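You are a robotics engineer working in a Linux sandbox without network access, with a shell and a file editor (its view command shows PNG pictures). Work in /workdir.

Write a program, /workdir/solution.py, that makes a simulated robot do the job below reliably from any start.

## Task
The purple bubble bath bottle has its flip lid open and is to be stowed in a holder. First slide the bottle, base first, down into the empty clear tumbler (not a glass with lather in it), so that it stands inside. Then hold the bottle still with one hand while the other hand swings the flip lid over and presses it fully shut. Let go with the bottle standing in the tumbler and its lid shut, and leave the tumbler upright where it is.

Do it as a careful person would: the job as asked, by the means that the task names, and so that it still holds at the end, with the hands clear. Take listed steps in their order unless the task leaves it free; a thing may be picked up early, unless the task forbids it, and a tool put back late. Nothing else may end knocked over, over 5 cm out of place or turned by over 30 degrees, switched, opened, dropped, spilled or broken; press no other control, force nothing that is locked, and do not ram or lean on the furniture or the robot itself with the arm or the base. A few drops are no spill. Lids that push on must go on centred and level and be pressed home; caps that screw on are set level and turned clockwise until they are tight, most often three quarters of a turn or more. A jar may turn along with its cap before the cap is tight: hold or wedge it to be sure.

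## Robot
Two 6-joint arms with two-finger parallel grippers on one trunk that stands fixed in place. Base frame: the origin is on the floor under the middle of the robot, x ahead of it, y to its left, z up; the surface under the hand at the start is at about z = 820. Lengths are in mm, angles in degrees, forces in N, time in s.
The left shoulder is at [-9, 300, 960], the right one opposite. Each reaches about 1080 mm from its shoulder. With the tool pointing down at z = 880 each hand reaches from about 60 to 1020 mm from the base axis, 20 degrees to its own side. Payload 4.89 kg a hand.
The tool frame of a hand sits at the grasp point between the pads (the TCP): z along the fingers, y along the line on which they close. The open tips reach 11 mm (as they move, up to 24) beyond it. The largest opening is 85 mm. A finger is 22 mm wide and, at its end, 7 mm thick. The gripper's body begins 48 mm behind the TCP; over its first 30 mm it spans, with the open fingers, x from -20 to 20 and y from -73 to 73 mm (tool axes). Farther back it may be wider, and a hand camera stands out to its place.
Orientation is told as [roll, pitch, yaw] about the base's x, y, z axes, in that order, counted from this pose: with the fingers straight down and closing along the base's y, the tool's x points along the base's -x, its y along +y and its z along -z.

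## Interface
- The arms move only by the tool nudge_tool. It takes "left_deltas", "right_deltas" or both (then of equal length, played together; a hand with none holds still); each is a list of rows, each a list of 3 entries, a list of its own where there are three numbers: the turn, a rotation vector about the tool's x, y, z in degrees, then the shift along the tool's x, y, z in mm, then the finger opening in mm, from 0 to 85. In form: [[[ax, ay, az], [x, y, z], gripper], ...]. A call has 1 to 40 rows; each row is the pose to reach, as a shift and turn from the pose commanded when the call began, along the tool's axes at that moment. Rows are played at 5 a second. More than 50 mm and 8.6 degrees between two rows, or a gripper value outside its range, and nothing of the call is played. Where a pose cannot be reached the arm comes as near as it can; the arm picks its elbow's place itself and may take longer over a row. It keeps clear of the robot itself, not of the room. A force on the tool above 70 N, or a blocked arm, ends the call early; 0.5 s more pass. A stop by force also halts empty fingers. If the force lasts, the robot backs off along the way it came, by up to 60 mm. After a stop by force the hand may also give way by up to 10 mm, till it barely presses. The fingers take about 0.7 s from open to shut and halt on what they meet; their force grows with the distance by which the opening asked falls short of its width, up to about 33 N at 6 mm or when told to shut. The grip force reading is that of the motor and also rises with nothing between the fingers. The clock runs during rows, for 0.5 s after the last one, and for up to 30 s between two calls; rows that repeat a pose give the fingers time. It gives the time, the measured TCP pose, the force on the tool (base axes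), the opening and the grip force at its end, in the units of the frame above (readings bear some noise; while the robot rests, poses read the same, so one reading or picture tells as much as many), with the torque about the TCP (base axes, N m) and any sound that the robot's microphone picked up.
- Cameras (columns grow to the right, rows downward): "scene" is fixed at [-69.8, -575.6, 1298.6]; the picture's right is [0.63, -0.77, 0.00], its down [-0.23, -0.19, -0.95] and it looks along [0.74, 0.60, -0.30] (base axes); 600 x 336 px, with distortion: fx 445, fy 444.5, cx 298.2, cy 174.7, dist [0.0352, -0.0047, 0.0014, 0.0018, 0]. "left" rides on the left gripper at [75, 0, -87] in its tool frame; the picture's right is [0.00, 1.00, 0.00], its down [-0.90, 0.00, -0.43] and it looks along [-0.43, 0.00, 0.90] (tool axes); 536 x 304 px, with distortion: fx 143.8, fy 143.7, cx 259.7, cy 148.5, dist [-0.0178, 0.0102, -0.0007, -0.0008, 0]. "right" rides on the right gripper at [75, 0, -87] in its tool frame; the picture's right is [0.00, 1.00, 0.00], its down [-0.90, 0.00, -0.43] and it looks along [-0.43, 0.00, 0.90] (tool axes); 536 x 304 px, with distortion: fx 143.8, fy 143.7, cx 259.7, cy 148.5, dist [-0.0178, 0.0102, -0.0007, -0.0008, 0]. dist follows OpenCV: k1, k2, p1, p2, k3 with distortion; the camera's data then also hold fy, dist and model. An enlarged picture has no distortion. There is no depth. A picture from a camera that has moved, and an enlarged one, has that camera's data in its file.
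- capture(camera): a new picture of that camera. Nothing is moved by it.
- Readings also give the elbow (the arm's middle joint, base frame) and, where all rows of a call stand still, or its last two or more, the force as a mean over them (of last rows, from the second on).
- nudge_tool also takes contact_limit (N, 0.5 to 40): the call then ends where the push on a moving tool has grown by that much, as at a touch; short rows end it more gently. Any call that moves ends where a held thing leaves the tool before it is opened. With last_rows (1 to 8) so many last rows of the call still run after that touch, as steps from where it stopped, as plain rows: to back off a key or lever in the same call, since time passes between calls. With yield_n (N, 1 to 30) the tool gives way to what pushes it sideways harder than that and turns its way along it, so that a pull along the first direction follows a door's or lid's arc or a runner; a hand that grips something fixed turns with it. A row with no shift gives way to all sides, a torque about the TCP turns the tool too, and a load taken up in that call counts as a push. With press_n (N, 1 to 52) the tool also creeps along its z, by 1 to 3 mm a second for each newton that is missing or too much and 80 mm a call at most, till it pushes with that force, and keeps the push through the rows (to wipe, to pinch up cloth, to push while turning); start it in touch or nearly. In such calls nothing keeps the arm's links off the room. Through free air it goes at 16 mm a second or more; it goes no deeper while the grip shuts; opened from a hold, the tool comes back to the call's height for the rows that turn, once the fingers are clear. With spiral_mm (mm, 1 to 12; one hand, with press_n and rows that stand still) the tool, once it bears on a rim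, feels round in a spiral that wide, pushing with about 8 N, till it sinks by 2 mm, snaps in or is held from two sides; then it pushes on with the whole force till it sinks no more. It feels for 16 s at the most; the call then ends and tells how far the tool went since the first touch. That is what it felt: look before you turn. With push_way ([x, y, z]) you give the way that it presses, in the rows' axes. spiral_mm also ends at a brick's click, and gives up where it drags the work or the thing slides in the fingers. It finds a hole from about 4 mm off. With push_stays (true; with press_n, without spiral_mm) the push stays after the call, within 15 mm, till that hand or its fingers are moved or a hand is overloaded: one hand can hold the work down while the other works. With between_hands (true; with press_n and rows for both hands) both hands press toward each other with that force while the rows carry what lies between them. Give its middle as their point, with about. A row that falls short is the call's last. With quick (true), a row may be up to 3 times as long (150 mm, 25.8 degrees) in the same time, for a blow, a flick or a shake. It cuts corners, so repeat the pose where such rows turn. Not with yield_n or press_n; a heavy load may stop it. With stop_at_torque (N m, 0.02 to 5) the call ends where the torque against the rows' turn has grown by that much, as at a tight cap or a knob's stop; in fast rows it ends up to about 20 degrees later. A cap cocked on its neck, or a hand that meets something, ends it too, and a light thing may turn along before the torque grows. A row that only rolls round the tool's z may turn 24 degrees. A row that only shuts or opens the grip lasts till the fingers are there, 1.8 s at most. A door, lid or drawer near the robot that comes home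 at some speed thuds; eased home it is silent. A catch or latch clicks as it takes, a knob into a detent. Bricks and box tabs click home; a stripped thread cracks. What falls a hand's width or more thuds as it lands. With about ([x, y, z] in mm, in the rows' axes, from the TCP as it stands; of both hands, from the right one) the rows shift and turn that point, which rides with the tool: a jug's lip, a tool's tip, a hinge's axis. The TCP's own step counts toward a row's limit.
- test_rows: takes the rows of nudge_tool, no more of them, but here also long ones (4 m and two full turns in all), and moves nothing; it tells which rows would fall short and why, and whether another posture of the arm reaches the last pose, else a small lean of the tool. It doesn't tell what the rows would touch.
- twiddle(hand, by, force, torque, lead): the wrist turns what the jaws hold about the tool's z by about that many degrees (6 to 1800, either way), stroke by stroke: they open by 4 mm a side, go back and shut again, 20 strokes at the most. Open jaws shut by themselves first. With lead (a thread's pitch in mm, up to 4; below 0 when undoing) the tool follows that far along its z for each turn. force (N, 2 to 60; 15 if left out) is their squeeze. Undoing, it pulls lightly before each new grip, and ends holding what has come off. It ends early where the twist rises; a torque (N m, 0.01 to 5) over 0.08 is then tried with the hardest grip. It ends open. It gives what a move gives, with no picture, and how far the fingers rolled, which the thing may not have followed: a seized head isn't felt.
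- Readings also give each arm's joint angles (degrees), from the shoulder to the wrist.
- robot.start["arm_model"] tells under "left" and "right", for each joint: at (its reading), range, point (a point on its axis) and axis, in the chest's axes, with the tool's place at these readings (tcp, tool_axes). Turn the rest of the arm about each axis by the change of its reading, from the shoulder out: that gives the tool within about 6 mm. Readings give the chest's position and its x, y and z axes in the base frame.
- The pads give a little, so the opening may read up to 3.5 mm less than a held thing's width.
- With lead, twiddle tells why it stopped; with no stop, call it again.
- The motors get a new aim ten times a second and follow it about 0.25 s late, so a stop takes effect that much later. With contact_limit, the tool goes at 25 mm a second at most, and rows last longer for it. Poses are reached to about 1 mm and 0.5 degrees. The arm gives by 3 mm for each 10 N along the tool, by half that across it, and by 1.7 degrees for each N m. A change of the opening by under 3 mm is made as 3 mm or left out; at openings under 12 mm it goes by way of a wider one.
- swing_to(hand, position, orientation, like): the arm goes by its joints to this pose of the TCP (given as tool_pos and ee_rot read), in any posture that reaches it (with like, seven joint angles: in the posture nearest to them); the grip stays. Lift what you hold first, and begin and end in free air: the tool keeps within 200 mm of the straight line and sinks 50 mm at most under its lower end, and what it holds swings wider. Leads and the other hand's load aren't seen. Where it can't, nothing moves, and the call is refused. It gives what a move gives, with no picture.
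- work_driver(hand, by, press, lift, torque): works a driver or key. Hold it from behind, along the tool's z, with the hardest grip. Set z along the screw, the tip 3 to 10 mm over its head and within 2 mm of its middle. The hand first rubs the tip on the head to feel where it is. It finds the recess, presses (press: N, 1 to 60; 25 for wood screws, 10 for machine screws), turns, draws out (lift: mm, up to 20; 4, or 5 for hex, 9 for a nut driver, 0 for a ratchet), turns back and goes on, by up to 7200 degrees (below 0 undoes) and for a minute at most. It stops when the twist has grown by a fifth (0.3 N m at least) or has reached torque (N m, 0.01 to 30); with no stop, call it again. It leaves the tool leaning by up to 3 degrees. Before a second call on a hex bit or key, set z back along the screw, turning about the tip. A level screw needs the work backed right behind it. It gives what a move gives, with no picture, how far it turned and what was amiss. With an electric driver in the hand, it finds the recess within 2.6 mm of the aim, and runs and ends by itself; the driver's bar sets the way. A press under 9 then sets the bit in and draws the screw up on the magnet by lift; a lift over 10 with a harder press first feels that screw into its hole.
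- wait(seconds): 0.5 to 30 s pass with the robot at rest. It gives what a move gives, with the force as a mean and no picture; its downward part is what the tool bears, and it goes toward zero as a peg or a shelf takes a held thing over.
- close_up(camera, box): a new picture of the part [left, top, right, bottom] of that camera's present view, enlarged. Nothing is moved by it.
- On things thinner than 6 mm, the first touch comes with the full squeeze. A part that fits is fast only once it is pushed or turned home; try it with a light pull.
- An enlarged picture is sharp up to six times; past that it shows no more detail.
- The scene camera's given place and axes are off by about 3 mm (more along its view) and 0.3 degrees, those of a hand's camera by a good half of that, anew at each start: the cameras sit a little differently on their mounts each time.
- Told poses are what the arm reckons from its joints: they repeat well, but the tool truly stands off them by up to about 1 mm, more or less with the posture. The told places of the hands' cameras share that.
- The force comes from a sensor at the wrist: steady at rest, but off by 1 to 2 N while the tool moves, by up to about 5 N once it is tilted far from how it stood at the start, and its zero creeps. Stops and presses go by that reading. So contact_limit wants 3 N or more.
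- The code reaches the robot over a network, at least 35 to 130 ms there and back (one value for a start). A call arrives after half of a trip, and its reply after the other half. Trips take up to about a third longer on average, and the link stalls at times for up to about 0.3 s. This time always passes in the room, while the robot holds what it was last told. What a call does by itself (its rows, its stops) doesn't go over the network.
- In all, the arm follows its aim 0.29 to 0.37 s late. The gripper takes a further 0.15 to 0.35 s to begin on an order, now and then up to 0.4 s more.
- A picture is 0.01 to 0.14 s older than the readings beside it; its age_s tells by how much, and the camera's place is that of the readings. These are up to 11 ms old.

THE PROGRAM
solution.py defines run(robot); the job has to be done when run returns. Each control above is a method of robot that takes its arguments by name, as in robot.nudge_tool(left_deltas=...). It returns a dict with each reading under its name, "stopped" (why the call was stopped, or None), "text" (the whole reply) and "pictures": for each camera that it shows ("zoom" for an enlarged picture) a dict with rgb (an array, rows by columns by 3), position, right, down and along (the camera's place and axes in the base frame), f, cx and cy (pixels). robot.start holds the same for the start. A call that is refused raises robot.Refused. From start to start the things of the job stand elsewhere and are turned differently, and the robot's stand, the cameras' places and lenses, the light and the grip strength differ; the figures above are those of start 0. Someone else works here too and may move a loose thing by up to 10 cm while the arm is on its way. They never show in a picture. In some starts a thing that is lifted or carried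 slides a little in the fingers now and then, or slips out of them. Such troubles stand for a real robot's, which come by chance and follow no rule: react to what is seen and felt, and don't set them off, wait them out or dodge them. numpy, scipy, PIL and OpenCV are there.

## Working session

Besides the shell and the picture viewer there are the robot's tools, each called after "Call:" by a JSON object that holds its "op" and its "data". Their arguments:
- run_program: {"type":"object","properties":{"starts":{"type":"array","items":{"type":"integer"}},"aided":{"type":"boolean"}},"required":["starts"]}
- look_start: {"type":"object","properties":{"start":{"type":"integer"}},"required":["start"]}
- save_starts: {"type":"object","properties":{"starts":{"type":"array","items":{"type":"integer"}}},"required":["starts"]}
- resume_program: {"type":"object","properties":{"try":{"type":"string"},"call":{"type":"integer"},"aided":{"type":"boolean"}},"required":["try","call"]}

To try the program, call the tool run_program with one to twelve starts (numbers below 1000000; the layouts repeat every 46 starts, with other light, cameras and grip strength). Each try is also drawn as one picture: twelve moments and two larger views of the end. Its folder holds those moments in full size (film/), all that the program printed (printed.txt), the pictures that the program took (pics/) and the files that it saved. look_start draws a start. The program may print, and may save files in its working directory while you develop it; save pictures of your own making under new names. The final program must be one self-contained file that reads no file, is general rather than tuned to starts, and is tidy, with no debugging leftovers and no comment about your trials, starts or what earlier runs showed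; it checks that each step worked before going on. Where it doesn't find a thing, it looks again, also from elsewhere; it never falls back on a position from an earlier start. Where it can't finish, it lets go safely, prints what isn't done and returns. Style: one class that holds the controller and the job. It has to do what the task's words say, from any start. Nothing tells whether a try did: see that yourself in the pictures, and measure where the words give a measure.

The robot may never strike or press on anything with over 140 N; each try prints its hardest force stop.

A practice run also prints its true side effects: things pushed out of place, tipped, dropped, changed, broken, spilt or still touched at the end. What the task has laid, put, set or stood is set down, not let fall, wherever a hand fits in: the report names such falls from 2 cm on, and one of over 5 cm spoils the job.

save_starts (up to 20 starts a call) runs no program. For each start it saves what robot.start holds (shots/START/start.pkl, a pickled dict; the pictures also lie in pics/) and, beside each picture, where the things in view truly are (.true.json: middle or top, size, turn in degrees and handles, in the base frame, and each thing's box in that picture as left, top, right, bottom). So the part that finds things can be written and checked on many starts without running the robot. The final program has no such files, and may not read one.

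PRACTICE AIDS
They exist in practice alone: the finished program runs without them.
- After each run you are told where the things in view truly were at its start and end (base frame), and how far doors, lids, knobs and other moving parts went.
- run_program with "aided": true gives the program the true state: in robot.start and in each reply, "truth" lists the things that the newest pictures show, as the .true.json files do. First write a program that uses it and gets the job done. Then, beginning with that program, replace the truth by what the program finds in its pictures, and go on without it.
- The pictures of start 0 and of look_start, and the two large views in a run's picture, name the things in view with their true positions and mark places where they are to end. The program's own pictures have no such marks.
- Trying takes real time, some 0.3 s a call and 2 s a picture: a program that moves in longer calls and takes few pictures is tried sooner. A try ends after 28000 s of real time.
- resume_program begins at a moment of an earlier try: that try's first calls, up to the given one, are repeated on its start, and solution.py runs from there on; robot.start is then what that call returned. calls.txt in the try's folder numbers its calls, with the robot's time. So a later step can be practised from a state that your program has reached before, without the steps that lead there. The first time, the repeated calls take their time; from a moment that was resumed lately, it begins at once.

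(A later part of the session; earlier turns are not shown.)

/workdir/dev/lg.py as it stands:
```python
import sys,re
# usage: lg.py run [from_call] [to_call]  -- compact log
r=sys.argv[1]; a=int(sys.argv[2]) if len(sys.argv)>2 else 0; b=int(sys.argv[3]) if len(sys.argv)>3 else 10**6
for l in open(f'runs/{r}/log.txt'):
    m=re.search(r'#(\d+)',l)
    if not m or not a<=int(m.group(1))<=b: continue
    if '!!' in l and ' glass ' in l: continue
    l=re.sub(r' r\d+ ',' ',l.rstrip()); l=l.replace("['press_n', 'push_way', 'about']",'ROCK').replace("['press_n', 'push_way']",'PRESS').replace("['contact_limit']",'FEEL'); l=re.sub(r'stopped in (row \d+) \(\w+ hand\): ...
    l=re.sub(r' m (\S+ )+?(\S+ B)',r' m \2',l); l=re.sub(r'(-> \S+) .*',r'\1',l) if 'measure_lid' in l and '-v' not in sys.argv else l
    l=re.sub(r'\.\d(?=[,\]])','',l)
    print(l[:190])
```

```bash
cd /workdir; sed -n 900,1340p dev/main.py
```

```text
    def spread(self, grip):
        """How far the fingers open to pass the bottle."""
        return min(OPEN, round(self.width(grip)) + 28.0)

    def grips(self, bottle, shapes=CARRYING_GRIPS, lift=0.0):
        """The ways to take hold of the bottle at this pose, cheapest first: cost, hand and the hand's pose on it."""
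        options, solid = [], self.bottle_solid(np.eye(4))
        things = [] if self.in_tumbler(bottle) else [self.tumbler_solid()]
        for height, bearing, dip, roll in shapes:
            grip = pointing(height * UP, bearing, dip, roll) @ rigid(-5 * UP)
            approach, opening = [grip @ rigid(-back * UP) for back in (0, 30, 60, 90)], self.spread(grip)
            tool = bottle @ grip
            poses = [bottle @ pose for pose in approach] + [self.standoff(tool), rigid(lift * UP) @ tool]
            costs = {hand: self.tightness(self.room(hand, poses, opening, things + [self.waiting[OTHER[hand]]]))
                     for hand in SIDE}
            if np.isfinite(min(costs.values())) and distance(
                    np.vstack([placed(pose, self.hand_solid(opening)) for pose in approach]), solid) > 2:
                own = abs(dip - 35) / 12 + 4 * (bearing % 180 > 0)
                options += [(own + cost + self.awkwardness(hand, tool) + self.distrust(hand, grip), hand, grip)
                            for hand, cost in costs.items() if np.isfinite(cost)]
        return sorted(options, key=COST)

    def plan_holding(self, bottle):
        """The cheapest way to hold the stowed bottle while its lid is shut: cost, hand and grip."""
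        best = (np.inf, None, None)
        for cost, hand, grip in self.grips(bottle):
            if cost >= best[0]:
                break
            best = min(best, (cost + self.plan_closing(hand, bottle, grip)[0], hand, grip), key=COST)
        return best

    def plan_stowing(self, hand, grip):
        """The cheapest pose for the bottle in the tumbler, given this grip: its cost and that pose."""
        options, best = [], (np.inf, None)
        for yaw in range(0, 360, 12):
            bottle = rigid((*self.rim[:2], SEATED), yaw * UP)
            tool = bottle @ grip
            poses = [rigid(rise * UP) @ tool for rise in (120, 60, 0)] + [tool @ rigid(-95 * UP)]
            room = self.room(hand, poses, self.spread(grip), [self.waiting[OTHER[hand]]])
            options.append((self.awkwardness(hand, tool) + self.tightness(room), bottle))
        for cost, bottle in sorted(options, key=COST):
            if cost >= best[0]:
                break
            if self.holder and not self.route(hand, rigid(HOVER * UP) @ bottle @ grip):
                continue
            closing = self.plan_closing(hand, bottle, grip)[0]
            if min(closing, best[0] - cost) > REGRIP_COST:
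                closing = min(closing, REGRIP_COST + self.plan_holding(bottle)[0])
            best = min(best, (cost + closing, bottle), key=COST)
        return best

    def plan_taking(self, bottle, stowing_costs):
        """The cheapest way to take the bottle up from this pose and stow it: cost, hand and grip."""
        best = (np.inf, None, None)
        for cost, hand, grip in self.grips(bottle, lift=LIFT):
            if cost >= best[0]:
                break
            key = (hand, grip.tobytes())
            if key not in stowing_costs:
                stowing_costs[key] = self.plan_stowing(hand, grip)[0]
            best = min(best, (cost + stowing_costs[key], hand, grip), key=COST)
        return best

    def drag_ways(self):
        """Free ways to slide and turn the bottle, as lists of motions; they keep to where the counter is known."""
        middle, solid = placed(self.bottle, 90 * UP), self.bottle_solid(self.bottle)[::3]

        def clearance(motion):
            moved = placed(motion, solid)
            return min(self.clutter.query(moved[:, :3])[0].min(), distance(moved, self.tumbler_solid()) - 10)

        needed, along = min(clearance(np.eye(4)), 20) - 4, unit(self.rim[:2] - self.first_place)
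        spots = [middle[:2]] + [self.rim[:2] - back * along + aside * along[::-1] * (1, -1) for aside in (-50, 0, 50)
                                for back in np.arange(140, norm(self.rim[:2] - self.first_place) + 90, 70)]
        for spot, turn in product(spots, range(-120, 121, 30)):
            goal = rigid((*spot, middle[2]), turn * UP)
            for first in (0, 80, -80):
                halfway = rigid(middle + first * self.bottle[:3, 2] * (1, 1, 0))
                poses = (self.line(rigid(middle), halfway, 15) if first else []) + self.line(halfway, goal, 15)
                way = [pose @ rigid(-middle) for pose in poses]
                if len(way) > 3 and not np.allclose(way[-1], np.eye(4)) \
                        and all(clearance(motion) >= needed for motion in way[::-2]):
                    yield way
                    break

    def plan_dragging(self, stowing_costs):
        """How to drag the bottle to where it can be taken up, or else nearer: cost, hand, grip and way."""
        options, best = [], (np.inf, None, None, None)
        grips = self.grips(self.bottle, DRAGGING_GRIPS)
        for way in self.drag_ways() if grips else ():
            goal = way[-1] @ self.bottle
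            reach = min(norm((placed(goal, 170 * UP) - self.base(hand))[:2]) for hand in SIDE)
            cost = min(self.plan_taking(goal, stowing_costs)[0], 20 + reach / 20)
            options.append((cost + len(way) / 10, way))
        for cost, way in sorted(options, key=COST):
            for grip_cost, hand, grip in grips:
                if cost + grip_cost >= best[0]:
                    break
                poses = [motion @ self.bottle @ grip for motion in way[::-2]]
                poses.append(poses[0] @ rigid(-95 * UP))
                room = self.room(hand, poses, self.spread(grip), [self.tumbler_solid(), self.waiting[OTHER[hand]]])
                best = min(best, (cost + grip_cost + self.tightness(room) / 2, hand, grip, way), key=COST)
        return best

    def plan_grip(self):
        """The hand and the grip to go on with, and a way to drag the bottle along if that has to come first.

        The clutter is mapped somewhat too large, so at a pinch the plan may cut into it a little.
        """
        for self.allowance in (0, 6, 12):
            way, stowing_costs = None, {}
            if self.in_tumbler(self.bottle):
                cost, hand, grip = self.plan_holding(self.bottle)
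            else:
                cost, hand, grip = self.plan_taking(self.bottle, stowing_costs)
                if hand is None:
                    cost, hand, grip, way = self.plan_dragging(stowing_costs)
            if hand:
                self.plan_cost = cost
                return hand, grip, way
        raise RuntimeError("there is no room to take hold of the bottle")

    @staticmethod
    def standoff(tool):
        """Where the hand waits above and behind a grip."""
        return rigid(90 * UP * (1 + tool[2, 2] ** 3)) @ tool @ rigid(-110 * UP)

    # ------------------------------------------------------------------ the job

    def check_bottle(self, either_way=False):
        """Look at the bottle again and take its pose from what is seen."""
        standing = self.bottle[2, 2] > 0.99 and not self.in_tumbler(self.bottle)
        views = self.close_ups(self.bottle_solid(self.bottle))
        fits = [self.align(views, self.bottle @ rigid(turn=turn * UP),
                           (10, 10, 1, 0.3, 0.3, 12) if standing else (8, 8, 8, 4, 4, 12))
                for turn in ((0, 180) if either_way else (0,))]
        fit = max(fits, key=lambda fit: fit["bottle_match"])
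        if fit["bottle_match"] < MATCHED:
            raise RuntimeError("the bottle is not where it was")
        self.bottle = fit["bottle"]
        return fit

    def inspect(self):
        """Look at the bottle closely with both hands, to tell its front from its back and see how the lid stands."""
        for hand in SIDE:
            self.watch(hand, placed(self.bottle, 120 * UP))
        self.lid_angle = self.measure_lid(self.check_bottle(either_way=True))

    def check_held(self, with_rim=False):
        """Measure how the bottle sits in the hand."""
        solid = np.vstack([self.bottle_solid(self.bottle)] + [self.tumbler_solid()] * with_rim)
        views, play = self.close_ups(solid), (8, 8, 12, 5, 5, 4)
        pivot = self.where(self.holder)
        slides = [0] + [slid for slid in np.subtract(SLID_HEIGHTS, self.grip[2, 3]) if abs(slid) > 12]
        guesses = [self.bottle @ rigid(-slid * UP) for slid in slides]
        fit = self.best_fit(views, guesses, play, rim=self.rim if with_rim else None)
        if fit["bottle_match"] < 1.4 * MATCHED:
            guesses = [pivot @ rigid(turn=(0, swung, 0)) @ inv(pivot) @ guess
                       for guess in guesses for swung in (-24, -12, 0, 12, 24)]
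            fit = self.best_fit(views, guesses, play, rim=self.rim if with_rim else None)
        if fit["bottle_match"] < MATCHED:
            raise RuntimeError("the bottle cannot be made out in the hand")
        self.bottle, self.grip = fit["bottle"], inv(fit["bottle"]) @ pivot
        return fit

    def close_on(self, hand, grip):
        """Close a hand on the bottle, looking again on the way in."""
        tool = self.bottle @ grip
        self.park(OTHER[hand])
        self.travel(hand, self.standoff(tool))
        self.fingers(hand, self.spread(grip))
        coming = [rigid(LIFT * UP) @ tool, tool @ rigid(-85 * UP), tool]
        self.watch(OTHER[hand], placed(self.bottle, 110 * UP), coming)
        for back in (85, 0):
            self.check_bottle()
            if norm((self.bottle @ grip - tool)[:3, 3]) > 15:
                raise RuntimeError("the bottle has been moved")
            tool = self.bottle @ grip
            self.way_out = hand, tool @ rigid(-95 * UP), self.spread(grip)
            self.slide(hand, tool @ rigid(-back * UP), 15)
        self.check_bottle()
        if norm((self.bottle @ grip - tool)[:3, 3]) > 8:
            raise RuntimeError("the bottle is not between the fingers")
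        self.fingers(hand, SHUT)
        if abs(self.gap(hand) - self.width(grip)) > 6:
            raise RuntimeError("the fingers did not close squarely on the bottle")
        self.holder, self.grip, self.way_out = hand, inv(self.bottle) @ self.where(hand), None
        self.picked_at = placed(self.bottle, 90 * UP)[:2]

    def take_hold(self):
        """Get a hold on the bottle that serves for the job, dragging it out first if it lies awkwardly."""
        for _ in range(4):
            hand, grip, way = self.plan_grip()
            self.tried.append((hand, grip[:3, 2]))
            self.close_on(hand, grip)
            if way is None:
                return
            self.park(OTHER[hand])
            self.play(hand, [rigid(1.5 * UP) @ motion @ self.where(hand) for motion in way])
            self.let_go()
        raise RuntimeError("the bottle cannot be brought within easy reach")

    def pick_up(self):
        self.rise(self.holder, LIFT)
        self.check_held()
        if self.grip[2, 3] > GRIP_HEIGHT + 42:
            raise RuntimeError("the bottle has slid too far in the fingers")

    def carry(self, bottle):
        """Bring the held bottle to this pose. If it slides on the way, lift it clear and see how it hangs."""
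        while self.travel(self.holder, bottle @ self.grip):
            self.grip = rigid((SLID_HEIGHTS[-1] - self.grip[2, 3]) * UP) @ self.grip
            self.rise(self.holder, 60)
            self.check_held()

    def refind_tumbler(self):
        """Search around the tumbler's last place, as someone may have moved it."""
        views, fits = [self.picture(camera) for camera in CAMERAS], []
        for place in self.rim_places(views, 3, near=self.rim):
            shown = self.close_ups(balls(ring(RIM_RADIUS + 10, 0, 12) + place, 0))
            fits.append(self.align(shown, rim=np.r_[place, RIM_RADIUS]))
        best = max(fits, key=lambda fit: fit["rim_match"])
        if best["rim_match"] < MATCHED:
            raise RuntimeError("the tumbler is not where it was")
        self.rim = best["rim"]

    def go_over_tumbler(self):
        """Carry the bottle upright to a place well above the tumbler, with the other hand watching."""
        self.park(OTHER[self.holder])
        hand, target = self.holder, self.plan_stowing(self.holder, self.grip)[1]
        if target is None:
            raise RuntimeError("there is no room to stow the bottle with this grip")
        self.carry(rigid(HOVER * UP) @ target)
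        self.watch(OTHER[hand], self.rim[:3] + 70 * UP, [target @ self.grip, self.where(hand)])

    def line_up(self):
        """Bring the bottle's base to rest just over the middle of the rim."""
        self.go_over_tumbler()
        for _ in range(8):
            fit = self.check_held(with_rim=True)
            if self.in_tumbler(self.bottle):
                return
            if fit["rim_match"] < MATCHED or norm(fit["rim"][:2] - self.rim[:2]) > 12:
                self.rise(self.holder, max(0, RIM_HEIGHT + 55 - self.bottle[2, 3]))
                self.refind_tumbler()
                self.go_over_tumbler()
                continue
            self.rim = fit["rim"]
            goal = rigid(self.rim[:3] + 14 * UP, heading(self.bottle[:3, 0]) * UP)
            error = inv(goal) @ self.bottle
            if norm(error[:3, 3] * (1, 0.6, 0.2)) < 1.2 and norm(turn_of(error)) < 1.2:
                return
            self.slide(self.holder, goal @ self.grip, 10)
        raise RuntimeError("the bottle does not come to rest over the tumbler")

    def lower(self, depth, force):
        """Feel straight down with the holding hand; True if it touched."""
        return self.slide(self.holder, rigid(-depth * UP) @ self.where(self.holder), 5, contact_limit=force)

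    def seat(self):
        """Rock the bottle upright under a light push, until the tumbler's taper holds it."""
        in_tool, height = inv(self.grip), self.bottle[2, 3]
        if height < SEATED and self.bottle[2, 2] > np.cos(np.radians(4)):
            return
        for _ in range(3):
            axes = self.where(self.holder)[:3, :3]
            righting = np.degrees(np.cross(self.bottle[:3, 2], UP)) @ axes
            steps = [rigid(turn=min(1, row / 6) * righting + angle * in_tool[:3, 0])
                     for row, angle in enumerate((0,) + (1.5, 3, 1.5, 0, -1.5, -3, -1.5, 0) * 2 + (0, 0))]
            self.nudge(self.holder, steps, press_n=20, push_way=(-axes[2]).tolist(),
                       about=placed(in_tool, 8 * UP).tolist())
            if self.bottle[2, 3] < min(height, SEATED - 2):
                break

    def insert(self):
        """Slide the bottle base first into the tumbler until that carries it."""
        for _ in range(3):
            self.line_up()
            touched = self.lower(self.bottle[2, 3] - COUNTER - 5, 6)
            fit = self.check_held(with_rim=True)
            if touched and self.in_tumbler(self.bottle) and fit["rim_match"] > 0.6 * MATCHED:
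                self.rim = fit["rim"]
                return
            self.rise(self.holder, RIM_HEIGHT + 45 - self.bottle[2, 3])
        raise RuntimeError("the bottle does not go into the tumbler")

    def open_lid(self):
        """Lift a lid that has fallen shut too early, so that it can be shut in its turn."""
        hand, path = OTHER[self.holder], self.plan_opening(self.holder, self.bottle, self.grip)[1]
        if path is None:
            return
        lookout, planned = self.where(hand), self.bottle
        self.travel(hand, path[0])
        self.fingers(hand, 62.0)
        self.check_held()
        path = [rigid(placed(self.bottle, HINGE) - placed(planned, HINGE)) @ pose for pose in path]
        self.slide(hand, path[1], 10)
        self.fingers(hand, SHUT)
        self.nudge(hand, [inv(path[1]) @ pose for pose in path[2:-1]])
        self.fingers(hand, 62.0)
        self.slide(hand, path[-1])
        self.fingers(hand, SHUT)
        self.lid_angle, self.clicked = LID_AJAR, False
        self.travel(hand, lookout)
        self.lid_angle = self.measure_lid(self.check_held())

    def swing_lid(self, force):
        """Swing the lid over with the free hand's shut fingers and press it home."""
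        hand, path = OTHER[self.holder], self.plan_closing(self.holder, self.bottle, self.grip)[1]
        if path is None:
            raise RuntimeError("this grip leaves no room to swing the lid")
        lookout = self.where(hand)
        self.travel(hand, path[0])
        self.check_held()
        path = self.lid_path(self.bottle, rigid(turn=turn_of(path[0]))) or path[1:]
        self.slide(hand, path[0], 12)
        self.play(hand, path[1:])
        self.slide(hand, rigid(-25 * self.bottle[:3, 2]) @ self.where(hand), 3, contact_limit=5)
        self.nudge(hand, [np.eye(4)] * 10, press_n=force,
                   push_way=(-self.bottle[:3, 2] @ self.where(hand)[:3, :3]).tolist())
        self.rise(hand, 60)
        self.lid_angle, self.pressed = 0.0, True
        self.travel(hand, lookout)

    def shut_lid(self):
        """Shut the lid, first taking a new hold if this one is in the way. It is shut once that is heard and seen."""
        self.lid_angle = self.measure_lid(self.check_held())
        if self.plan_closing(self.holder, self.bottle, self.grip)[1] is None:
            self.let_go()
            self.check_bottle()
            self.take_hold()
        if self.lid_angle < 30 and not self.pressed:
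            self.open_lid()
        for force in (15, 22, 28):
            self.swing_lid(force)
            self.lid_angle = self.measure_lid(self.check_held())
            if self.lid_angle <= 5 and self.clicked:
                break
        if self.lid_angle > 5:
            raise RuntimeError("the lid does not stay shut")

    def back_out(self):
        """Open the hand that is around the bottle and draw it straight back."""
        (hand, pose, opening), self.way_out = self.way_out, None
        self.fingers(hand, opening)
        self.slide(hand, pose, 15)

    def let_go(self):
        hand, self.holder = self.holder, None
        self.way_out = hand, self.where(hand) @ rigid(-95 * UP), self.spread(self.grip)
        self.back_out()

    def set_down(self):
        """Stand the bottle back on the counter where it was taken, turned so that the hand has room."""
        hand, height = self.holder, max(self.bottle[2, 3] - COUNTER, 20)
        if norm(self.bottle[:2, 3] - self.picked_at) > 40:
            height = LIFT
        options = []
        for turn in range(-90, 91, 15):
            standing = rigid((*self.picked_at, COUNTER), (heading(self.bottle[:3, 0]) + turn) * UP)
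            tool = standing @ self.grip
            poses = [rigid(height * UP) @ tool, tool, tool @ rigid(-95 * UP)]
            room = self.room(hand, poses, self.spread(self.grip), [self.tumbler_solid()])
            options.append((self.tightness(room + 6) + abs(turn) / 8, rigid(height * UP) @ standing))
        above = min(options, key=COST)[1]
        if distance(self.swept(hand, [above @ self.grip]), self.arm_now(OTHER[hand])) < 30 \
                or not self.route(hand, above @ self.grip):
            self.park(OTHER[hand])
        self.carry(above)
        self.lower(height + 70, 5)

    def clear_hands(self):
        """Put the bottle down safely if it is in the air, let go, and take both arms up."""
        if self.holder:
            if not self.in_tumbler(self.bottle) and self.bottle_solid(self.bottle)[:, 2].min() > COUNTER + 12:
                self.set_down()
            self.let_go()
        if self.way_out:
            self.back_out()
        blocked = [hand for hand in sorted(SIDE, key=lambda hand: -self.where(hand)[2, 3])
                   if not self.went_well(self.park, hand)]
        for hand in blocked:
            self.park(hand)

    def stowed(self):
        return self.bottle is not None and self.in_tumbler(self.bottle) and self.bottle[2, 2] > np.cos(np.radians(9))

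    def finished(self):
        return self.stowed() and self.pressed and self.lid_angle <= 5

    def attempt(self, number):
        """Go on with the job from wherever it stands."""
        if not self.holder:
            self.survey(number)
            self.inspect()
            if self.finished():
                return
            self.take_hold()
            if not self.in_tumbler(self.bottle):
                self.pick_up()
        if not self.in_tumbler(self.bottle):
            self.insert()
        self.seat()
        self.shut_lid()
        self.let_go()
        self.lid_angle = self.measure_lid(self.check_bottle())
        if not self.finished():
            raise RuntimeError("the bottle does not stand shut in the tumbler")

    def went_well(self, step, *arguments):
        try:
            step(*arguments)
        except (RuntimeError, self.robot.Refused) as trouble:
            print(f"Setback: {trouble}.")
            return False
        return True

    def run(self):
        for number in range(ATTEMPTS):
            done = self.went_well(self.attempt, number)
            if not self.went_well(self.clear_hands):
                self.went_well(self.clear_hands)
            if done:
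                print("Done: the bottle stands in the tumbler with its lid shut.")
                return
        if not self.stowed():
            print("Not done: the bottle is not known to stand in the tumbler.")
        print("Not done: the lid is not known to be pressed shut.")


def run(robot):
    BottleStower(robot).run()
```

```bash
cd /workdir; cat dev/mk.sh; cat dev/wrap.py | head -80; sh dev/mk.sh; ls runs 2>/dev/null | tail -3; ls | head -30
```

```text
cd /workdir; if [ "$1" = clean ]; then cp dev/main.py solution.py; else cat dev/main.py dev/wrap.py > solution.py; fi; python -m py_compile solution.py; rm -rf __pycache__


# ---------------- dev logging only
import time, pickle, functools
VERBOSE_DUMP = True
def run(robot):
    TR = {}; LOG = []; N = [0]; t0 = time.time()
    class Spy:
        Refused = robot.Refused; start = robot.start
        def __getattr__(s, k):
            def f(**kw):
                r = getattr(robot, k)(**kw); N[0] += 1
                for t in r.get('truth', []):
                    o = TR.get(t['name']); TR[t['name']] = t
                    if o and CC and 'size' in t and t['name'] != 'glass' and (t['name'] != 'bubble bath bottle' or not CC[0].holder) and np.linalg.norm(np.subtract(o['centre'], t['centre'])) > 4: LOG.append(f"  !! #{N[0]} {t['name']} {o['centre']} {o['yaw']} -> {t['centre']} {t['yaw']} tilt {t['tilt']}")
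                if k == 'nudge_tool':
                    h = 'left' if 'left_deltas' in kw else 'right'; heard = [l for l in r['text'].split('\n') if l.startswith('heard')]
                    if r['stopped'] or heard or len(kw) > 1 or np.linalg.norm(r[h+'_force']) > 9: LOG.append(f"     #{N[0]} {h} {[k for k in kw if 'deltas' not in k]} {r[h+'_tool_pos']} F {r[h+'_force']} gap {r[h+'_finger_gap']} {(r['stopped'] or '')[:75]} {heard}")
                return r
            return f
    CC = []; c = BottleStower(Spy()); CC.append(c); fits = []; dump = []
    f1 = lambda v: np.round(np.array(v, float), 1).tolist()
    def vs():
        out = ''
        b = TR.get('bubble bath bottle'); t = TR.get('spare tumbler'); l = TR.get('bubble bath bottle flip lid')
        if c.bottle is not None:
            out += f" B {f1(c.bottle[:3,3])} yaw {heading(c.bottle[:3,0]):.0f} tilt {np.degrees(np.arccos(min(1,c.bottle[2,2]))):.1f}"
            if b: out += f" err {f1(placed(c.bottle,87.7*UP)-b['centre'])} {wrapped(heading(c.bottle[:3,0])-b['yaw']):.0f} ttilt {b['tilt']}"
        if c.rim is not None and t: out += f" Terr {f1(c.rim[:2]-t['centre'][:2])}"
        out += f" lid {c.lid_angle:.0f}" + (f"/{l['now']:.0f}" if l else '')
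        if c.holder: out += f" grip {f1(c.grip[:3,3])} gap {c.gap(c.holder)}"
        return out
    def wrap(name):
        fn = getattr(c, name)
        def g(*a, **k):
            n0 = len(fits); r = None
            try:
                r = fn(*a, **k); return r
            finally:
                ex = ''
                if name in ('check_bottle', 'check_held', 'refind_tumbler', 'find_bottle', 'find_tumbler'):
                    ex = ' m ' + ' '.join((f"{f['bottle_match']:.2f}" if f['bottle'] is not None else '') + (f"/{f['rim_match']:.2f}" if f['rim'] is not None else '') for f in fits[n0:][-9:])
                    if len(fits) > n0:
                        f = r if isinstance(r, dict) else fits[-1]
                        dump.append(dict(name=name, call=N[0], bottle=f['bottle'], rim=f['rim'], lid=c.lid_angle, truth=dict(TR), views=[{k: v for k, v in w.items() if k != 'tone'} for w in f['views']], raw=[w['position'] for w in f['raw']]))
                if name == 'measure_lid' and r is not None: ex = f" -> {r} " + ' '.join(f'{100*x:.0f}' for x in c.lid_scores[::2])
                if name == 'plan_grip' and r: ex = f" {r[0]} bearing {heading(r[1][:3,2]):.0f} dip {np.degrees(np.arcsin(-r[1][2,2])):.0f} cost {c.plan_cost:.1f} allow {c.allowance} h {r[1][2,3]:.0f} drag {None if r[2] is None else (f1(placed(r[2][-1]@c.bottle,90*UP)),round(turn_of(r[2][-1])[2]))}"
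                LOG.append(f"#{N[0]} t{c.state['t']:.0f} r{time.time()-t0:.0f} {name}{ex}" + (vs() if name not in ('measure_lid', 'plan_grip') else ''))
                del fits[n0:]
                open('log.txt', 'w').write('\n'.join(LOG) + '\n')
        setattr(c, name, g)
    al = c.align
    def spy(views, *a, **k):
        fits.append(dict(al(views, *a, **k), raw=views)); return fits[-1]
    c.align = spy
    for name in ('open_lid', 'close_on', 'find_tumbler', 'find_bottle', 'check_bottle', 'check_held', 'measure_lid', 'plan_grip', 'refind_tumbler', 'seat', 'swing_lid', 'set_down', 'let_go', 'clear_hands', 'attempt'): wrap(name)
    mc = c.map_clutter
    def mc2(views):
        mc(views); pickle.dump(dict(clutter=c.clutter.data, bottle=c.bottle, rim=c.rim, views=[{k: v for k, v in w.items() if k != 'tone'} for w in views]), open('scene.pkl' if N[0] < 60 else f'scene{N[0]}.pkl', 'wb'))
    c.map_clutter = mc2
    try: c.run()
    finally: pickle.dump(dump, open('fits.pkl', 'wb'))
033_start77
033_start79
034_start51
dev
pics
runs
shots
solution.py
start0
view
```

Call:
{"op": "run_program", "data": {"starts": [51,69,74,77,70,56,62,79], "aided": true}}

```text
start 51: the program ran to its end; ended at 190 s after 110 calls; force stops 0; side effects: none; picture: runs/035_start51/film.png
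truly, at the start (base frame, mm): bubble bath bottle middle [372.0, 472.0, 908.0], turned -45.0 degrees; spare tumbler middle [354.0, 284.0, 866.0], turned -100.0 degrees; bubble bath bottle flip lid middle [393.0, 493.0, 1014.0], turned to 110.0 degrees (shut 0.0, open 150.0); lid middle [395.0, 750.0, 964.0], turned -90.0 degrees; white lid middle [685.0, 495.0, 1030.0], turned -60.0 degrees; deodorant can middle [395.0, 750.0, 897.0], turned -90.0 degrees
truly, at the end (base frame, mm): bubble bath bottle middle [351.0, 279.0, 941.0], turned -108.0 degrees; spare tumbler middle [354.0, 285.0, 866.0], turned -100.0 degrees; bubble bath bottle flip lid middle [347.0, 271.0, 1034.0], turned to -0.0 degrees (shut 0.0, open 150.0)
truly, parts that move: bubble bath bottle flip lid turns from 0 (shut) to 150 (open) degrees: 110 at the start, -0 to 110.3 on the way, -0 at the end; dish soap pump slides from 0 (shut) to 15 (open) mm: -0 at the start, -0 to -0 on the way, -0 at the end; foam soap pump slides from 0 (shut) to 15 (open) mm: -0 at the start, -0 to -0 on the way, -0 at the end; tap lever turns from 0 (shut) to 25 (open) degrees: -0 at the start, -0 to -0 on the way, -0 at the end; temperature lever turns from -45 (shut) to 45 (open) degrees: -3 at the start, -3 to -3 on the way, -3 at the end; socket lid turns from 0 (shut) to 100 (open) degrees: -0 at the start, -0 to -0 on the way, -0 at the end; top right drawer slides from 0 (shut) to 380 (open) mm: 0 at the start, 0 to 0 on the way, 0 at the end
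Done: the bottle stands in the tumbler with its lid shut.

start 69: the program ran to its end; ended at 194 s after 108 calls; force stops 0; side effects: none; picture: runs/035_start69/film.png
truly, at the start (base frame, mm): bubble bath bottle middle [844.0, 231.0, 908.0], turned 63.0 degrees; spare tumbler middle [740.0, -113.0, 866.0], turned 50.0 degrees; bubble bath bottle flip lid middle [818.0, 244.0, 1014.0], turned to 110.0 degrees (shut 0.0, open 150.0); wall cabinet mirror door middle [762.0, 634.0, 1429.0], turned to 0.0 degrees (shut 0.0, open 105.0); white lid middle [870.0, -170.0, 1030.0], turned -105.0 degrees
truly, at the end (base frame, mm): bubble bath bottle middle [740.0, -114.0, 944.0], turned 45.0 degrees; spare tumbler middle [740.0, -113.0, 866.0], turned 53.0 degrees; bubble bath bottle flip lid middle [741.0, -116.0, 1037.0], turned to -0.0 degrees (shut 0.0, open 150.0)
truly, parts that move: bubble bath bottle flip lid turns from 0 (shut) to 150 (open) degrees: 110 at the start, -0 to 110.3 on the way, -0 at the end; wall cabinet mirror door turns from 0 (shut) to 105 (open) degrees: 0 at the start, 0 to 0 on the way, 0 at the end; dish soap pump slides from 0 (shut) to 15 (open) mm: -0 at the start, -0 to -0 on the way, -0 at the end; top left drawer slides from 0 (shut) to 380 (open) mm: 0 at the start, 0 to 0 on the way, 0 at the end; top right drawer slides from 0 (shut) to 380 (open) mm: 0 at the start, 0 to 0 on the way, 0 at the end; brown hair clip wing turns from 0 (shut) to 50 (open) degrees: -0 at the start, -0 to -0 on the way, -0 at the end; hair dryer switch slides from 0 (shut) to 22 (open) mm: -0 at the start, -0 to -0 on the way, -0 at the end
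Done: the bottle stands in the tumbler with its lid shut.

start 74: the program ran to its end; ended at 258 s after 129 calls; force stops 0; side effects: none; picture: runs/035_start74/film.png
truly, at the start (base frame, mm): bubble bath bottle middle [979.0, 183.0, 908.0], turned 167.0 degrees; spare tumbler middle [665.0, -93.0, 866.0], turned 127.0 degrees; bubble bath bottle flip lid middle [973.0, 154.0, 1014.0], turned to 110.0 degrees (shut 0.0, open 150.0); wall cabinet mirror door middle [726.0, 599.0, 1429.0], turned to 0.0 degrees (shut 0.0, open 105.0)
truly, at the end (base frame, mm): bubble bath bottle middle [662.0, -93.0, 944.0], turned 143.0 degrees; spare tumbler middle [663.0, -93.0, 866.0], turned 125.0 degrees; bubble bath bottle flip lid middle [662.0, -92.0, 1036.0], turned to -0.0 degrees (shut 0.0, open 150.0)
truly, parts that move: bubble bath bottle flip lid turns from 0 (shut) to 150 (open) degrees: 110 at the start, -0 to 110.4 on the way, -0 at the end; wall cabinet mirror door turns from 0 (shut) to 105 (open) degrees: 0 at the start, 0 to 0 on the way, 0 at the end; dish soap pump slides from 0 (shut) to 15 (open) mm: -0 at the start, -0 to -0 on the way, -0 at the end; top left drawer slides from 0 (shut) to 380 (open) mm: 0 at the start, 0 to 0 on the way, 0 at the end; top right drawer slides from 0 (shut) to 380 (open) mm: 0 at the start, 0 to 0 on the way, 0 at the end; brown hair clip wing turns from 0 (shut) to 50 (open) degrees: -0 at the start, -0 to -0 on the way, -0 at the end
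Done: the bottle stands in the tumbler with its lid shut.

start 77: the program ran to its end; ended at 578 s after 280 calls; force stops 0; side effects: none; picture: runs/035_start77/film.png
truly, at the start (base frame, mm): bubble bath bottle middle [910.0, 267.0, 908.0], turned -142.0 degrees; spare tumbler middle [689.0, 13.0, 866.0], turned -65.0 degrees; bubble bath bottle flip lid middle [928.0, 243.0, 1014.0], turned to 110.0 degrees (shut 0.0, open 150.0); wall cabinet mirror door middle [762.0, 634.0, 1429.0], turned to 0.0 degrees (shut 0.0, open 105.0)
truly, at the end (base frame, mm): bubble bath bottle middle [693.0, 7.0, 941.0], turned 131.0 degrees; spare tumbler middle [689.0, 13.0, 866.0], turned -66.0 degrees; bubble bath bottle flip lid middle [699.0, 0.0, 1033.0], turned to -0.0 degrees (shut 0.0, open 150.0)
truly, parts that move: bubble bath bottle flip lid turns from 0 (shut) to 150 (open) degrees: 110 at the start, -0 to 110 on the way, -0 at the end; wall cabinet mirror door turns from 0 (shut) to 105 (open) degrees: 0 at the start, 0 to 0 on the way, 0 at the end; dish soap pump slides from 0 (shut) to 15 (open) mm: -0 at the start, -0 to -0 on the way, -0 at the end; top left drawer slides from 0 (shut) to 380 (open) mm: 0 at the start, 0 to 0 on the way, 0 at the end; top right drawer slides from 0 (shut) to 380 (open) mm: 0 at the start, 0 to 0 on the way, 0 at the end; brown hair clip wing turns from 0 (shut) to 50 (open) degrees: -0 at the start, -0 to -0 on the way, -0 at the end; middle left drawer slides from 0 (shut) to 380 (open) mm: 0 at the start, 0 to 0 on the way, 0 at the end
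Setback: the bottle cannot be made out in the hand.
Setback: the bottle has slipped out of the hand.
Done: the bottle stands in the tumbler with its lid shut.

start 70: the program ran to its end; ended at 194 s after 113 calls; force stops 0; side effects: none; picture: runs/035_start70/film.png
truly, at the start (base frame, mm): bubble bath bottle middle [836.0, 36.0, 908.0], turned 166.0 degrees; spare tumbler middle [853.0, 202.0, 866.0], turned 168.0 degrees; bubble bath bottle flip lid middle [829.0, 7.0, 1014.0], turned to 110.0 degrees (shut 0.0, open 150.0)
truly, at the end (base frame, mm): bubble bath bottle middle [850.0, 197.0, 940.0], turned -120.0 degrees; spare tumbler middle [854.0, 204.0, 866.0], turned 171.0 degrees; bubble bath bottle flip lid middle [846.0, 189.0, 1033.0], turned to -0.0 degrees (shut 0.0, open 150.0)
truly, parts that move: bubble bath bottle flip lid turns from 0 (shut) to 150 (open) degrees: 110 at the start, -0 to 110.3 on the way, -0 at the end; wall cabinet mirror door turns from 0 (shut) to 105 (open) degrees: 0 at the start, 0 to 0 on the way, 0 at the end; dish soap pump slides from 0 (shut) to 15 (open) mm: -0 at the start, -0 to -0 on the way, -0 at the end; top right drawer slides from 0 (shut) to 380 (open) mm: 0 at the start, 0 to 0 on the way, 0 at the end; top left drawer slides from 0 (shut) to 380 (open) mm: 0 at the start, 0 to 0 on the way, 0 at the end; hair dryer switch slides from 0 (shut) to 22 (open) mm: -0 at the start, -0 to -0 on the way, -0 at the end; brown hair clip wing turns from 0 (shut) to 50 (open) degrees: -0 at the start, -0 to -0 on the way, -0 at the end
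Done: the bottle stands in the tumbler with its lid shut.

start 56: the program ran to its end; ended at 217 s after 108 calls; force stops 0; side effects: none; picture: runs/035_start56/film.png
truly, at the start (base frame, mm): bubble bath bottle middle [903.0, 61.0, 908.0], turned -54.0 degrees; spare tumbler middle [843.0, -52.0, 866.0], turned 127.0 degrees; bubble bath bottle flip lid middle [927.0, 78.0, 1014.0], turned to 110.0 degrees (shut 0.0, open 150.0); lid middle [780.0, 160.0, 964.0], turned -90.0 degrees; wall cabinet mirror door middle [391.0, 587.0, 1429.0], turned to 0.0 degrees (shut 0.0, open 105.0); deodorant can middle [780.0, 160.0, 897.0], turned -90.0 degrees
truly, at the end (base frame, mm): bubble bath bottle middle [844.0, -53.0, 944.0], turned -48.0 degrees; spare tumbler middle [844.0, -52.0, 866.0], turned 124.0 degrees; bubble bath bottle flip lid middle [843.0, -54.0, 1036.0], turned to -0.0 degrees (shut 0.0, open 150.0); wall cabinet mirror door middle [391.0, 587.0, 1429.0], turned to 0.0 degrees (shut 0.0, open 105.0)
truly, parts that move: bubble bath bottle flip lid turns from 0 (shut) to 150 (open) degrees: 110 at the start, -0 to 110.3 on the way, -0 at the end; wall cabinet mirror door turns from 0 (shut) to 105 (open) degrees: 0 at the start, 0 to 0 on the way, 0 at the end; dish soap pump slides from 0 (shut) to 15 (open) mm: -0 at the start, -0 to -0 on the way, -0 at the end; top right drawer slides from 0 (shut) to 380 (open) mm: 0 at the start, 0 to 0 on the way, 0 at the end; brown hair clip wing turns from 0 (shut) to 50 (open) degrees: -0 at the start, -0 to -0 on the way, -0 at the end; hair dryer switch slides from 0 (shut) to 22 (open) mm: -0 at the start, -0 to -0 on the way, -0 at the end
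Done: the bottle stands in the tumbler with its lid shut.

start 62: the program ran to its end; ended at 225 s after 118 calls; force stops 0; side effects: none; picture: runs/035_start62/film.png
truly, at the start (base frame, mm): bubble bath bottle middle [471.0, 633.0, 908.0], turned 97.0 degrees; spare tumbler middle [488.0, 199.0, 866.0], turned -170.0 degrees; bubble bath bottle flip lid middle [442.0, 629.0, 1014.0], turned to 110.0 degrees (shut 0.0, open 150.0); wall cabinet mirror door middle [41.0, 937.0, 1429.0], turned to 0.0 degrees (shut 0.0, open 105.0); lid middle [430.0, 731.0, 964.0], turned -90.0 degrees; deodorant can middle [430.0, 731.0, 897.0], turned -90.0 degrees
truly, at the end (base frame, mm): bubble bath bottle middle [488.0, 197.0, 944.0], turned 13.0 degrees; spare tumbler middle [488.0, 198.0, 866.0], turned -174.0 degrees; bubble bath bottle flip lid middle [488.0, 196.0, 1037.0], turned to -0.0 degrees (shut 0.0, open 150.0)
truly, parts that move: bubble bath bottle flip lid turns from 0 (shut) to 150 (open) degrees: 110 at the start, -0 to 110.4 on the way, -0 at the end; wall cabinet mirror door turns from 0 (shut) to 105 (open) degrees: 0 at the start, 0 to 0 on the way, 0 at the end; dish soap pump slides from 0 (shut) to 15 (open) mm: -0 at the start, -0 to -0 on the way, -0 at the end; tap lever turns from 0 (shut) to 25 (open) degrees: -0 at the start, -0 to -0 on the way, -0 at the end; temperature lever turns from -45 (shut) to 45 (open) degrees: -3 at the start, -3 to -3 on the way, -3 at the end; foam soap pump slides from 0 (shut) to 15 (open) mm: -0 at the start, -0 to -0 on the way, -0 at the end; top right drawer slides from 0 (shut) to 380 (open) mm: 0 at the start, 0 to 0 on the way, 0 at the end; top left drawer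 slides from 0 (shut) to 380 (open) mm: 0 at the start, 0 to 0 on the way, 0 at the end
Done: the bottle stands in the tumbler with its lid shut.

start 79: the program ran to its end; ended at 219 s after 117 calls; force stops 0; side effects: none; picture: runs/035_start79/film.png
truly, at the start (base frame, mm): bubble bath bottle middle [539.0, 613.0, 908.0], turned 38.0 degrees; spare tumbler middle [349.0, 377.0, 866.0], turned -88.0 degrees; bubble bath bottle flip lid middle [521.0, 636.0, 1014.0], turned to 110.0 degrees (shut 0.0, open 150.0); lid middle [430.0, 628.0, 964.0], turned -90.0 degrees; deodorant can middle [430.0, 628.0, 897.0], turned -90.0 degrees; white lid middle [685.0, 495.0, 1030.0], turned -60.0 degrees; water bottle middle [685.0, 495.0, 926.0], turned -60.0 degrees
truly, at the end (base frame, mm): bubble bath bottle middle [355.0, 373.0, 941.0], turned -33.0 degrees; spare tumbler middle [348.0, 377.0, 866.0], turned -92.0 degrees; bubble bath bottle flip lid middle [363.0, 368.0, 1033.0], turned to -0.0 degrees (shut 0.0, open 150.0)
truly, parts that move: bubble bath bottle flip lid turns from 0 (shut) to 150 (open) degrees: 110 at the start, -0 to 110.4 on the way, -0 at the end; dish soap pump slides from 0 (shut) to 15 (open) mm: -0 at the start, -0 to -0 on the way, -0 at the end; foam soap pump slides from 0 (shut) to 15 (open) mm: -0 at the start, -0 to -0 on the way, -0 at the end; tap lever turns from 0 (shut) to 25 (open) degrees: -0 at the start, -0 to -0 on the way, -0 at the end; temperature lever turns from -45 (shut) to 45 (open) degrees: -3 at the start, -3 to -3 on the way, -3 at the end; socket lid turns from 0 (shut) to 100 (open) degrees: -0 at the start, -0 to -0 on the way, -0 at the end; brown hair clip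 wing turns from 0 (shut) to 50 (open) degrees: -0 at the start, -0 to -0 on the way, -0 at the end; hair dryer switch slides from 0 (shut) to 22 (open) mm: -0 at the start, -0 to -0 on the way, -0 at the end
Done: the bottle stands in the tumbler with its lid shut.
```

```bash
cd /workdir; python dev/lg.py 035_start77 | cut -c1-200 | head -120
```

```text
#39 t45 find_tumbler m /0.66 /0.65 /0.17 /0.18 /0.15 Terr [-0, -0] lid 110/110
#39 t45 find_bottle m 0.41 B [916, 265, 819] yaw -142 tilt 0.4 err [6, -2, -1] 0 ttilt 0 Terr [-0, -0] lid 110/110
#45 t78 check_bottle m 0.38 B [911, 264, 819] yaw -143 tilt 0.1 err [1, -2, -1] -1 ttilt 0 Terr [-0, -0] lid 110/110
#45 t78 measure_lid -> 110.0
#45 t78 plan_grip left bearing 180 dip 35 cost 2.0 allow 0 h 108 drag None
#55 t111 check_bottle m 0.61 B [911, 265, 819] yaw -143 tilt 0.4 err [1, -1, -1] -1 ttilt 0 Terr [-0, -0] lid 110/110
#59 t114 check_bottle m 0.61 B [912, 265, 819] yaw -143 tilt 0.4 err [1, -1, -1] -1 ttilt 0 Terr [-0, -0] lid 110/110
#63 t117 check_bottle m 0.57 B [912, 266, 819] yaw -142 tilt 0.5 err [2, -0, -1] -0 ttilt 0 Terr [-0, -0] lid 110/110
#64 t120 close_on B [912, 266, 819] yaw -142 tilt 0.5 err [1, 0, -1] -0 ttilt 1 Terr [-0, -0] lid 110/110 grip [5, 0, 107] gap 40.8
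#68 t122 check_held m 0.22 B [913, 266, 929] yaw -142 tilt 0.5 err [1, 4, 68] -89 ttilt 10 Terr [-0, -0] lid 110/50 grip [5, 0, 107] gap 37.9
#68 t122 attempt B [913, 266, 929] yaw -142 tilt 0.5 err [1, 4, 68] -89 ttilt 10 Terr [-0, -0] lid 110/50 grip [5, 0, 107] gap 37.9
     #70 left FEEL [908, 263, 997] F [2, 0, -1] gap 37.9 stopped in row 10 (left hand): the force on the tool changed by as much as  []
#70 t130 set_down B [911, 267, 889] yaw -142 tilt 0.3 err [3, 4, 68] -89 ttilt 9 Terr [-0, -0] lid 110/50 grip [5, 0, 107] gap 37.9
  !! #71 bubble bath bottle [908, 263, 909] -53.0 -> [918, 269, 908] -53.0 tilt 2
#72 t134 let_go B [911, 267, 889] yaw -142 tilt 0.3 err [-8, -4, 69] -89 ttilt 0 Terr [-0, -0] lid 110/50
#77 t150 clear_hands B [911, 267, 889] yaw -142 tilt 0.3 err [-8, -4, 69] -89 ttilt 0 Terr [-0, -0] lid 110/50
#112 t190 find_tumbler m /0.15 B [911, 267, 889] yaw -142 tilt 0.3 err [-8, -4, 69] -89 ttilt 0 Terr [-1, -0] lid 110/50
#112 t190 find_bottle m 0.43 B [925, 266, 819] yaw -52 tilt 0.6 err [4, -3, -0] 1 ttilt 0 Terr [-1, -0] lid 110/50
#118 t222 check_bottle m 0.40 B [923, 269, 819] yaw -52 tilt 0.7 err [2, -0, -0] 1 ttilt 0 Terr [-1, -0] lid 110/50
#118 t222 measure_lid -> 50.0
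#118 t222 plan_grip left bearing 90 dip 35 cost 6.3 allow 0 h 108 drag None
#128 t254 check_bottle m 0.61 B [922, 270, 819] yaw -51 tilt 0.5 err [2, 0, -0] 2 ttilt 0 Terr [-1, -0] lid 50/50
#132 t257 check_bottle m 0.60 B [922, 271, 819] yaw -52 tilt 0.4 err [2, 0, -0] 1 ttilt 0 Terr [-1, -0] lid 50/50
#136 t259 check_bottle m 0.62 B [922, 271, 819] yaw -52 tilt 0.4 err [2, 0, -0] 1 ttilt 0 Terr [-1, -0] lid 50/50
#137 t262 close_on B [922, 271, 819] yaw -52 tilt 0.4 err [2, 0, -0] 1 ttilt 0 Terr [-1, -0] lid 50/50 grip [-0, -4, 107] gap 66.5
#141 t265 check_held m 0.61 B [922, 272, 929] yaw -52 tilt 0.4 err [1, 1, 0] 1 ttilt 0 Terr [-1, -0] lid 50/50 grip [0, -4, 107] gap 66.5
     #145 left [] [795, 99, 1080] F [2, -0, 1] gap 0.0 stopped in row 12 (left hand): the held thing left the tool; the commanded  ['heard: thud']
#145 t279 attempt Terr [-1, -0] lid 50/47
#147 t285 clear_hands Terr [-1, -0] lid 50/47
#181 t323 find_tumbler m /0.56 /0.54 /0.16 /0.14 Terr [-0, -0] lid 50/47
#181 t323 find_bottle m 0.57 B [825, 137, 835] yaw -80 tilt 90.4 err [6, -5, -5] -0 ttilt 90 Terr [-0, -0] lid 50/47
#186 t362 check_bottle m 0.42 B [821, 141, 841] yaw -80 tilt 90.7 err [2, -1, -0] -0 ttilt 90 Terr [-0, -0] lid 50/47
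#186 t362 measure_lid -> 45.0
#186 t362 plan_grip left bearing -90 dip 18 cost 12.2 allow 0 h 27 drag ([828, 168, 840], 0)
#195 t414 check_bottle m 0.59 B [819, 142, 839] yaw -80 tilt 90.2 err [-0, -0, -2] -0 ttilt 90 Terr [-0, -0] lid 45/47
#199 t416 check_bottle m 0.57 B [819, 142, 839] yaw -80 tilt 90.1 err [-0, 0, -2] -0 ttilt 90 Terr [-0, -0] lid 45/47
#203 t419 check_bottle m 0.48 B [818, 143, 839] yaw -80 tilt 90.2 err [-0, -0, -2] 0 ttilt 90 Terr [-0, -0] lid 45/47
#204 t422 close_on B [818, 143, 839] yaw -80 tilt 90.2 err [-0, -0, -2] 0 ttilt 90 Terr [-0, -0] lid 45/47 grip [-0, 5, 25] gap 66.8
#209 t436 let_go B [914, 184, 840] yaw -80 tilt 90.1 err [-0, -1, -0] 0 ttilt 90 Terr [-0, -0] lid 45/46
#209 t436 plan_grip right bearing -90 dip 22 cost 5.9 allow 0 h 107 drag None
#220 t481 check_bottle m 0.64 B [918, 183, 842] yaw -80 tilt 90.5 err [2, -1, 0] 0 ttilt 90 Terr [-0, -0] lid 45/46
#224 t483 check_bottle m 0.63 B [918, 183, 842] yaw -80 tilt 90.5 err [2, -1, 0] 0 ttilt 90 Terr [-0, -0] lid 45/46
#228 t486 check_bottle m 0.59 B [917, 183, 842] yaw -80 tilt 90.6 err [2, -1, 0] 0 ttilt 90 Terr [-0, -0] lid 45/46
#229 t488 close_on B [917, 183, 842] yaw -80 tilt 90.6 err [1, 0, 0] -1 ttilt 90 Terr [-0, -0] lid 45/46 grip [0, 4, 106] gap 66.0
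#233 t491 check_held m 0.61 B [917, 183, 946] yaw -79 tilt 87.6 err [1, -1, 1] 0 ttilt 87 Terr [-0, -0] lid 45/46 grip [-0, 5, 106] gap 66.0
#241 t514 check_held m 0.53/0.62 B [695, 22, 970] yaw 132 tilt 6.0 err [-0, 0, 1] 0 ttilt 7 Terr [-0, -0] lid 45/46 grip [-0, 7, 103] gap 66.0
#245 t517 check_held m 0.54/0.72 B [688, 12, 926] yaw 131 tilt 1.3 err [-1, -1, 0] -1 ttilt 1 Terr [-0, -0] lid 45/46 grip [-0, 5, 103] gap 66.0
#249 t519 check_held m 0.57/0.72 B [689, 12, 925] yaw 131 tilt 0.4 err [-1, -1, 0] -1 ttilt 1 Terr [-0, -1] lid 45/46 grip [0, 5, 103] gap 66.0
     #250 right FEEL [685, 7, 966] F [1, -4, -2] gap 66.0 stopped in row 15 (right hand): the force on the tool changed by as much as []
#253 t524 check_held m 0.48/0.76 B [689, 11, 862] yaw 131 tilt 0.3 err [-1, -1, 0] -1 ttilt 1 Terr [-0, -1] lid 45/46 grip [-0, 5, 104] gap 66.0
     #254 right ROCK [685, 6, 962] F [0, -4, 17] gap 66.0  []
     #255 right ROCK [685, 7, 960] F [0, -3, 17] gap 66.0  []
     #256 right ROCK [685, 7, 959] F [0, -4, 17] gap 66.0  []
#256 t538 seat B [689, 11, 855] yaw 130 tilt 0.3 err [-1, -0, -0] -2 ttilt 1 Terr [-0, -1] lid 45/46 grip [-0, 5, 104] gap 66.0
#259 t538 check_held m 0.45 B [688, 12, 854] yaw 131 tilt 0.6 err [-0, -0, 0] -1 ttilt 1 Terr [-0, -1] lid 45/46 grip [-0, 5, 104] gap 66.0
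#259 t538 measure_lid -> 45.0
#263 t544 check_held m 0.46 B [688, 12, 852] yaw 132 tilt 1.1 err [0, -0, -2] -0 ttilt 2 Terr [-0, -1] lid 45/46 grip [0, 6, 105] gap 66.0
     #266 left FEEL [693, 11, 1063] F [1, -0, 0] gap 0.0 row 5 ['heard: click']
     #267 left PRESS [694, 11, 1063] F [0, -0, 14] gap 0.0  []
#269 t560 swing_lid B [688, 12, 852] yaw 132 tilt 1.1 err [0, -1, -2] -0 ttilt 2 Terr [0, -3] lid 0/-0 grip [0, 6, 105] gap 66.0
#272 t560 check_held m 0.43 B [686, 14, 854] yaw 131 tilt 1.9 err [-1, -1, 0] -1 ttilt 2 Terr [0, -3] lid 0/-0 grip [-0, 5, 104] gap 66.0
#272 t560 measure_lid -> 0.0
  !! #273 bubble bath bottle [690, 13, 942] 132.0 -> [693, 7, 941] 131.0 tilt 6
#274 t567 let_go B [686, 14, 854] yaw 131 tilt 1.9 err [-4, 5, 1] 0 ttilt 6 Terr [-0, -0] lid 0/-0
#277 t567 check_bottle m 0.53 B [687, 12, 853] yaw 130 tilt 5.1 err [-0, -0, -0] -1 ttilt 6 Terr [-0, -0] lid 0/-0
#277 t567 measure_lid -> 0.0
#277 t567 attempt B [687, 12, 853] yaw 130 tilt 5.1 err [-0, -0, -0] -1 ttilt 6 Terr [-0, -0] lid 0/-0
#280 t578 clear_hands B [687, 12, 853] yaw 130 tilt 5.1 err [-0, -0, -0] -1 ttilt 6 Terr [-0, -0] lid 0/-0
```

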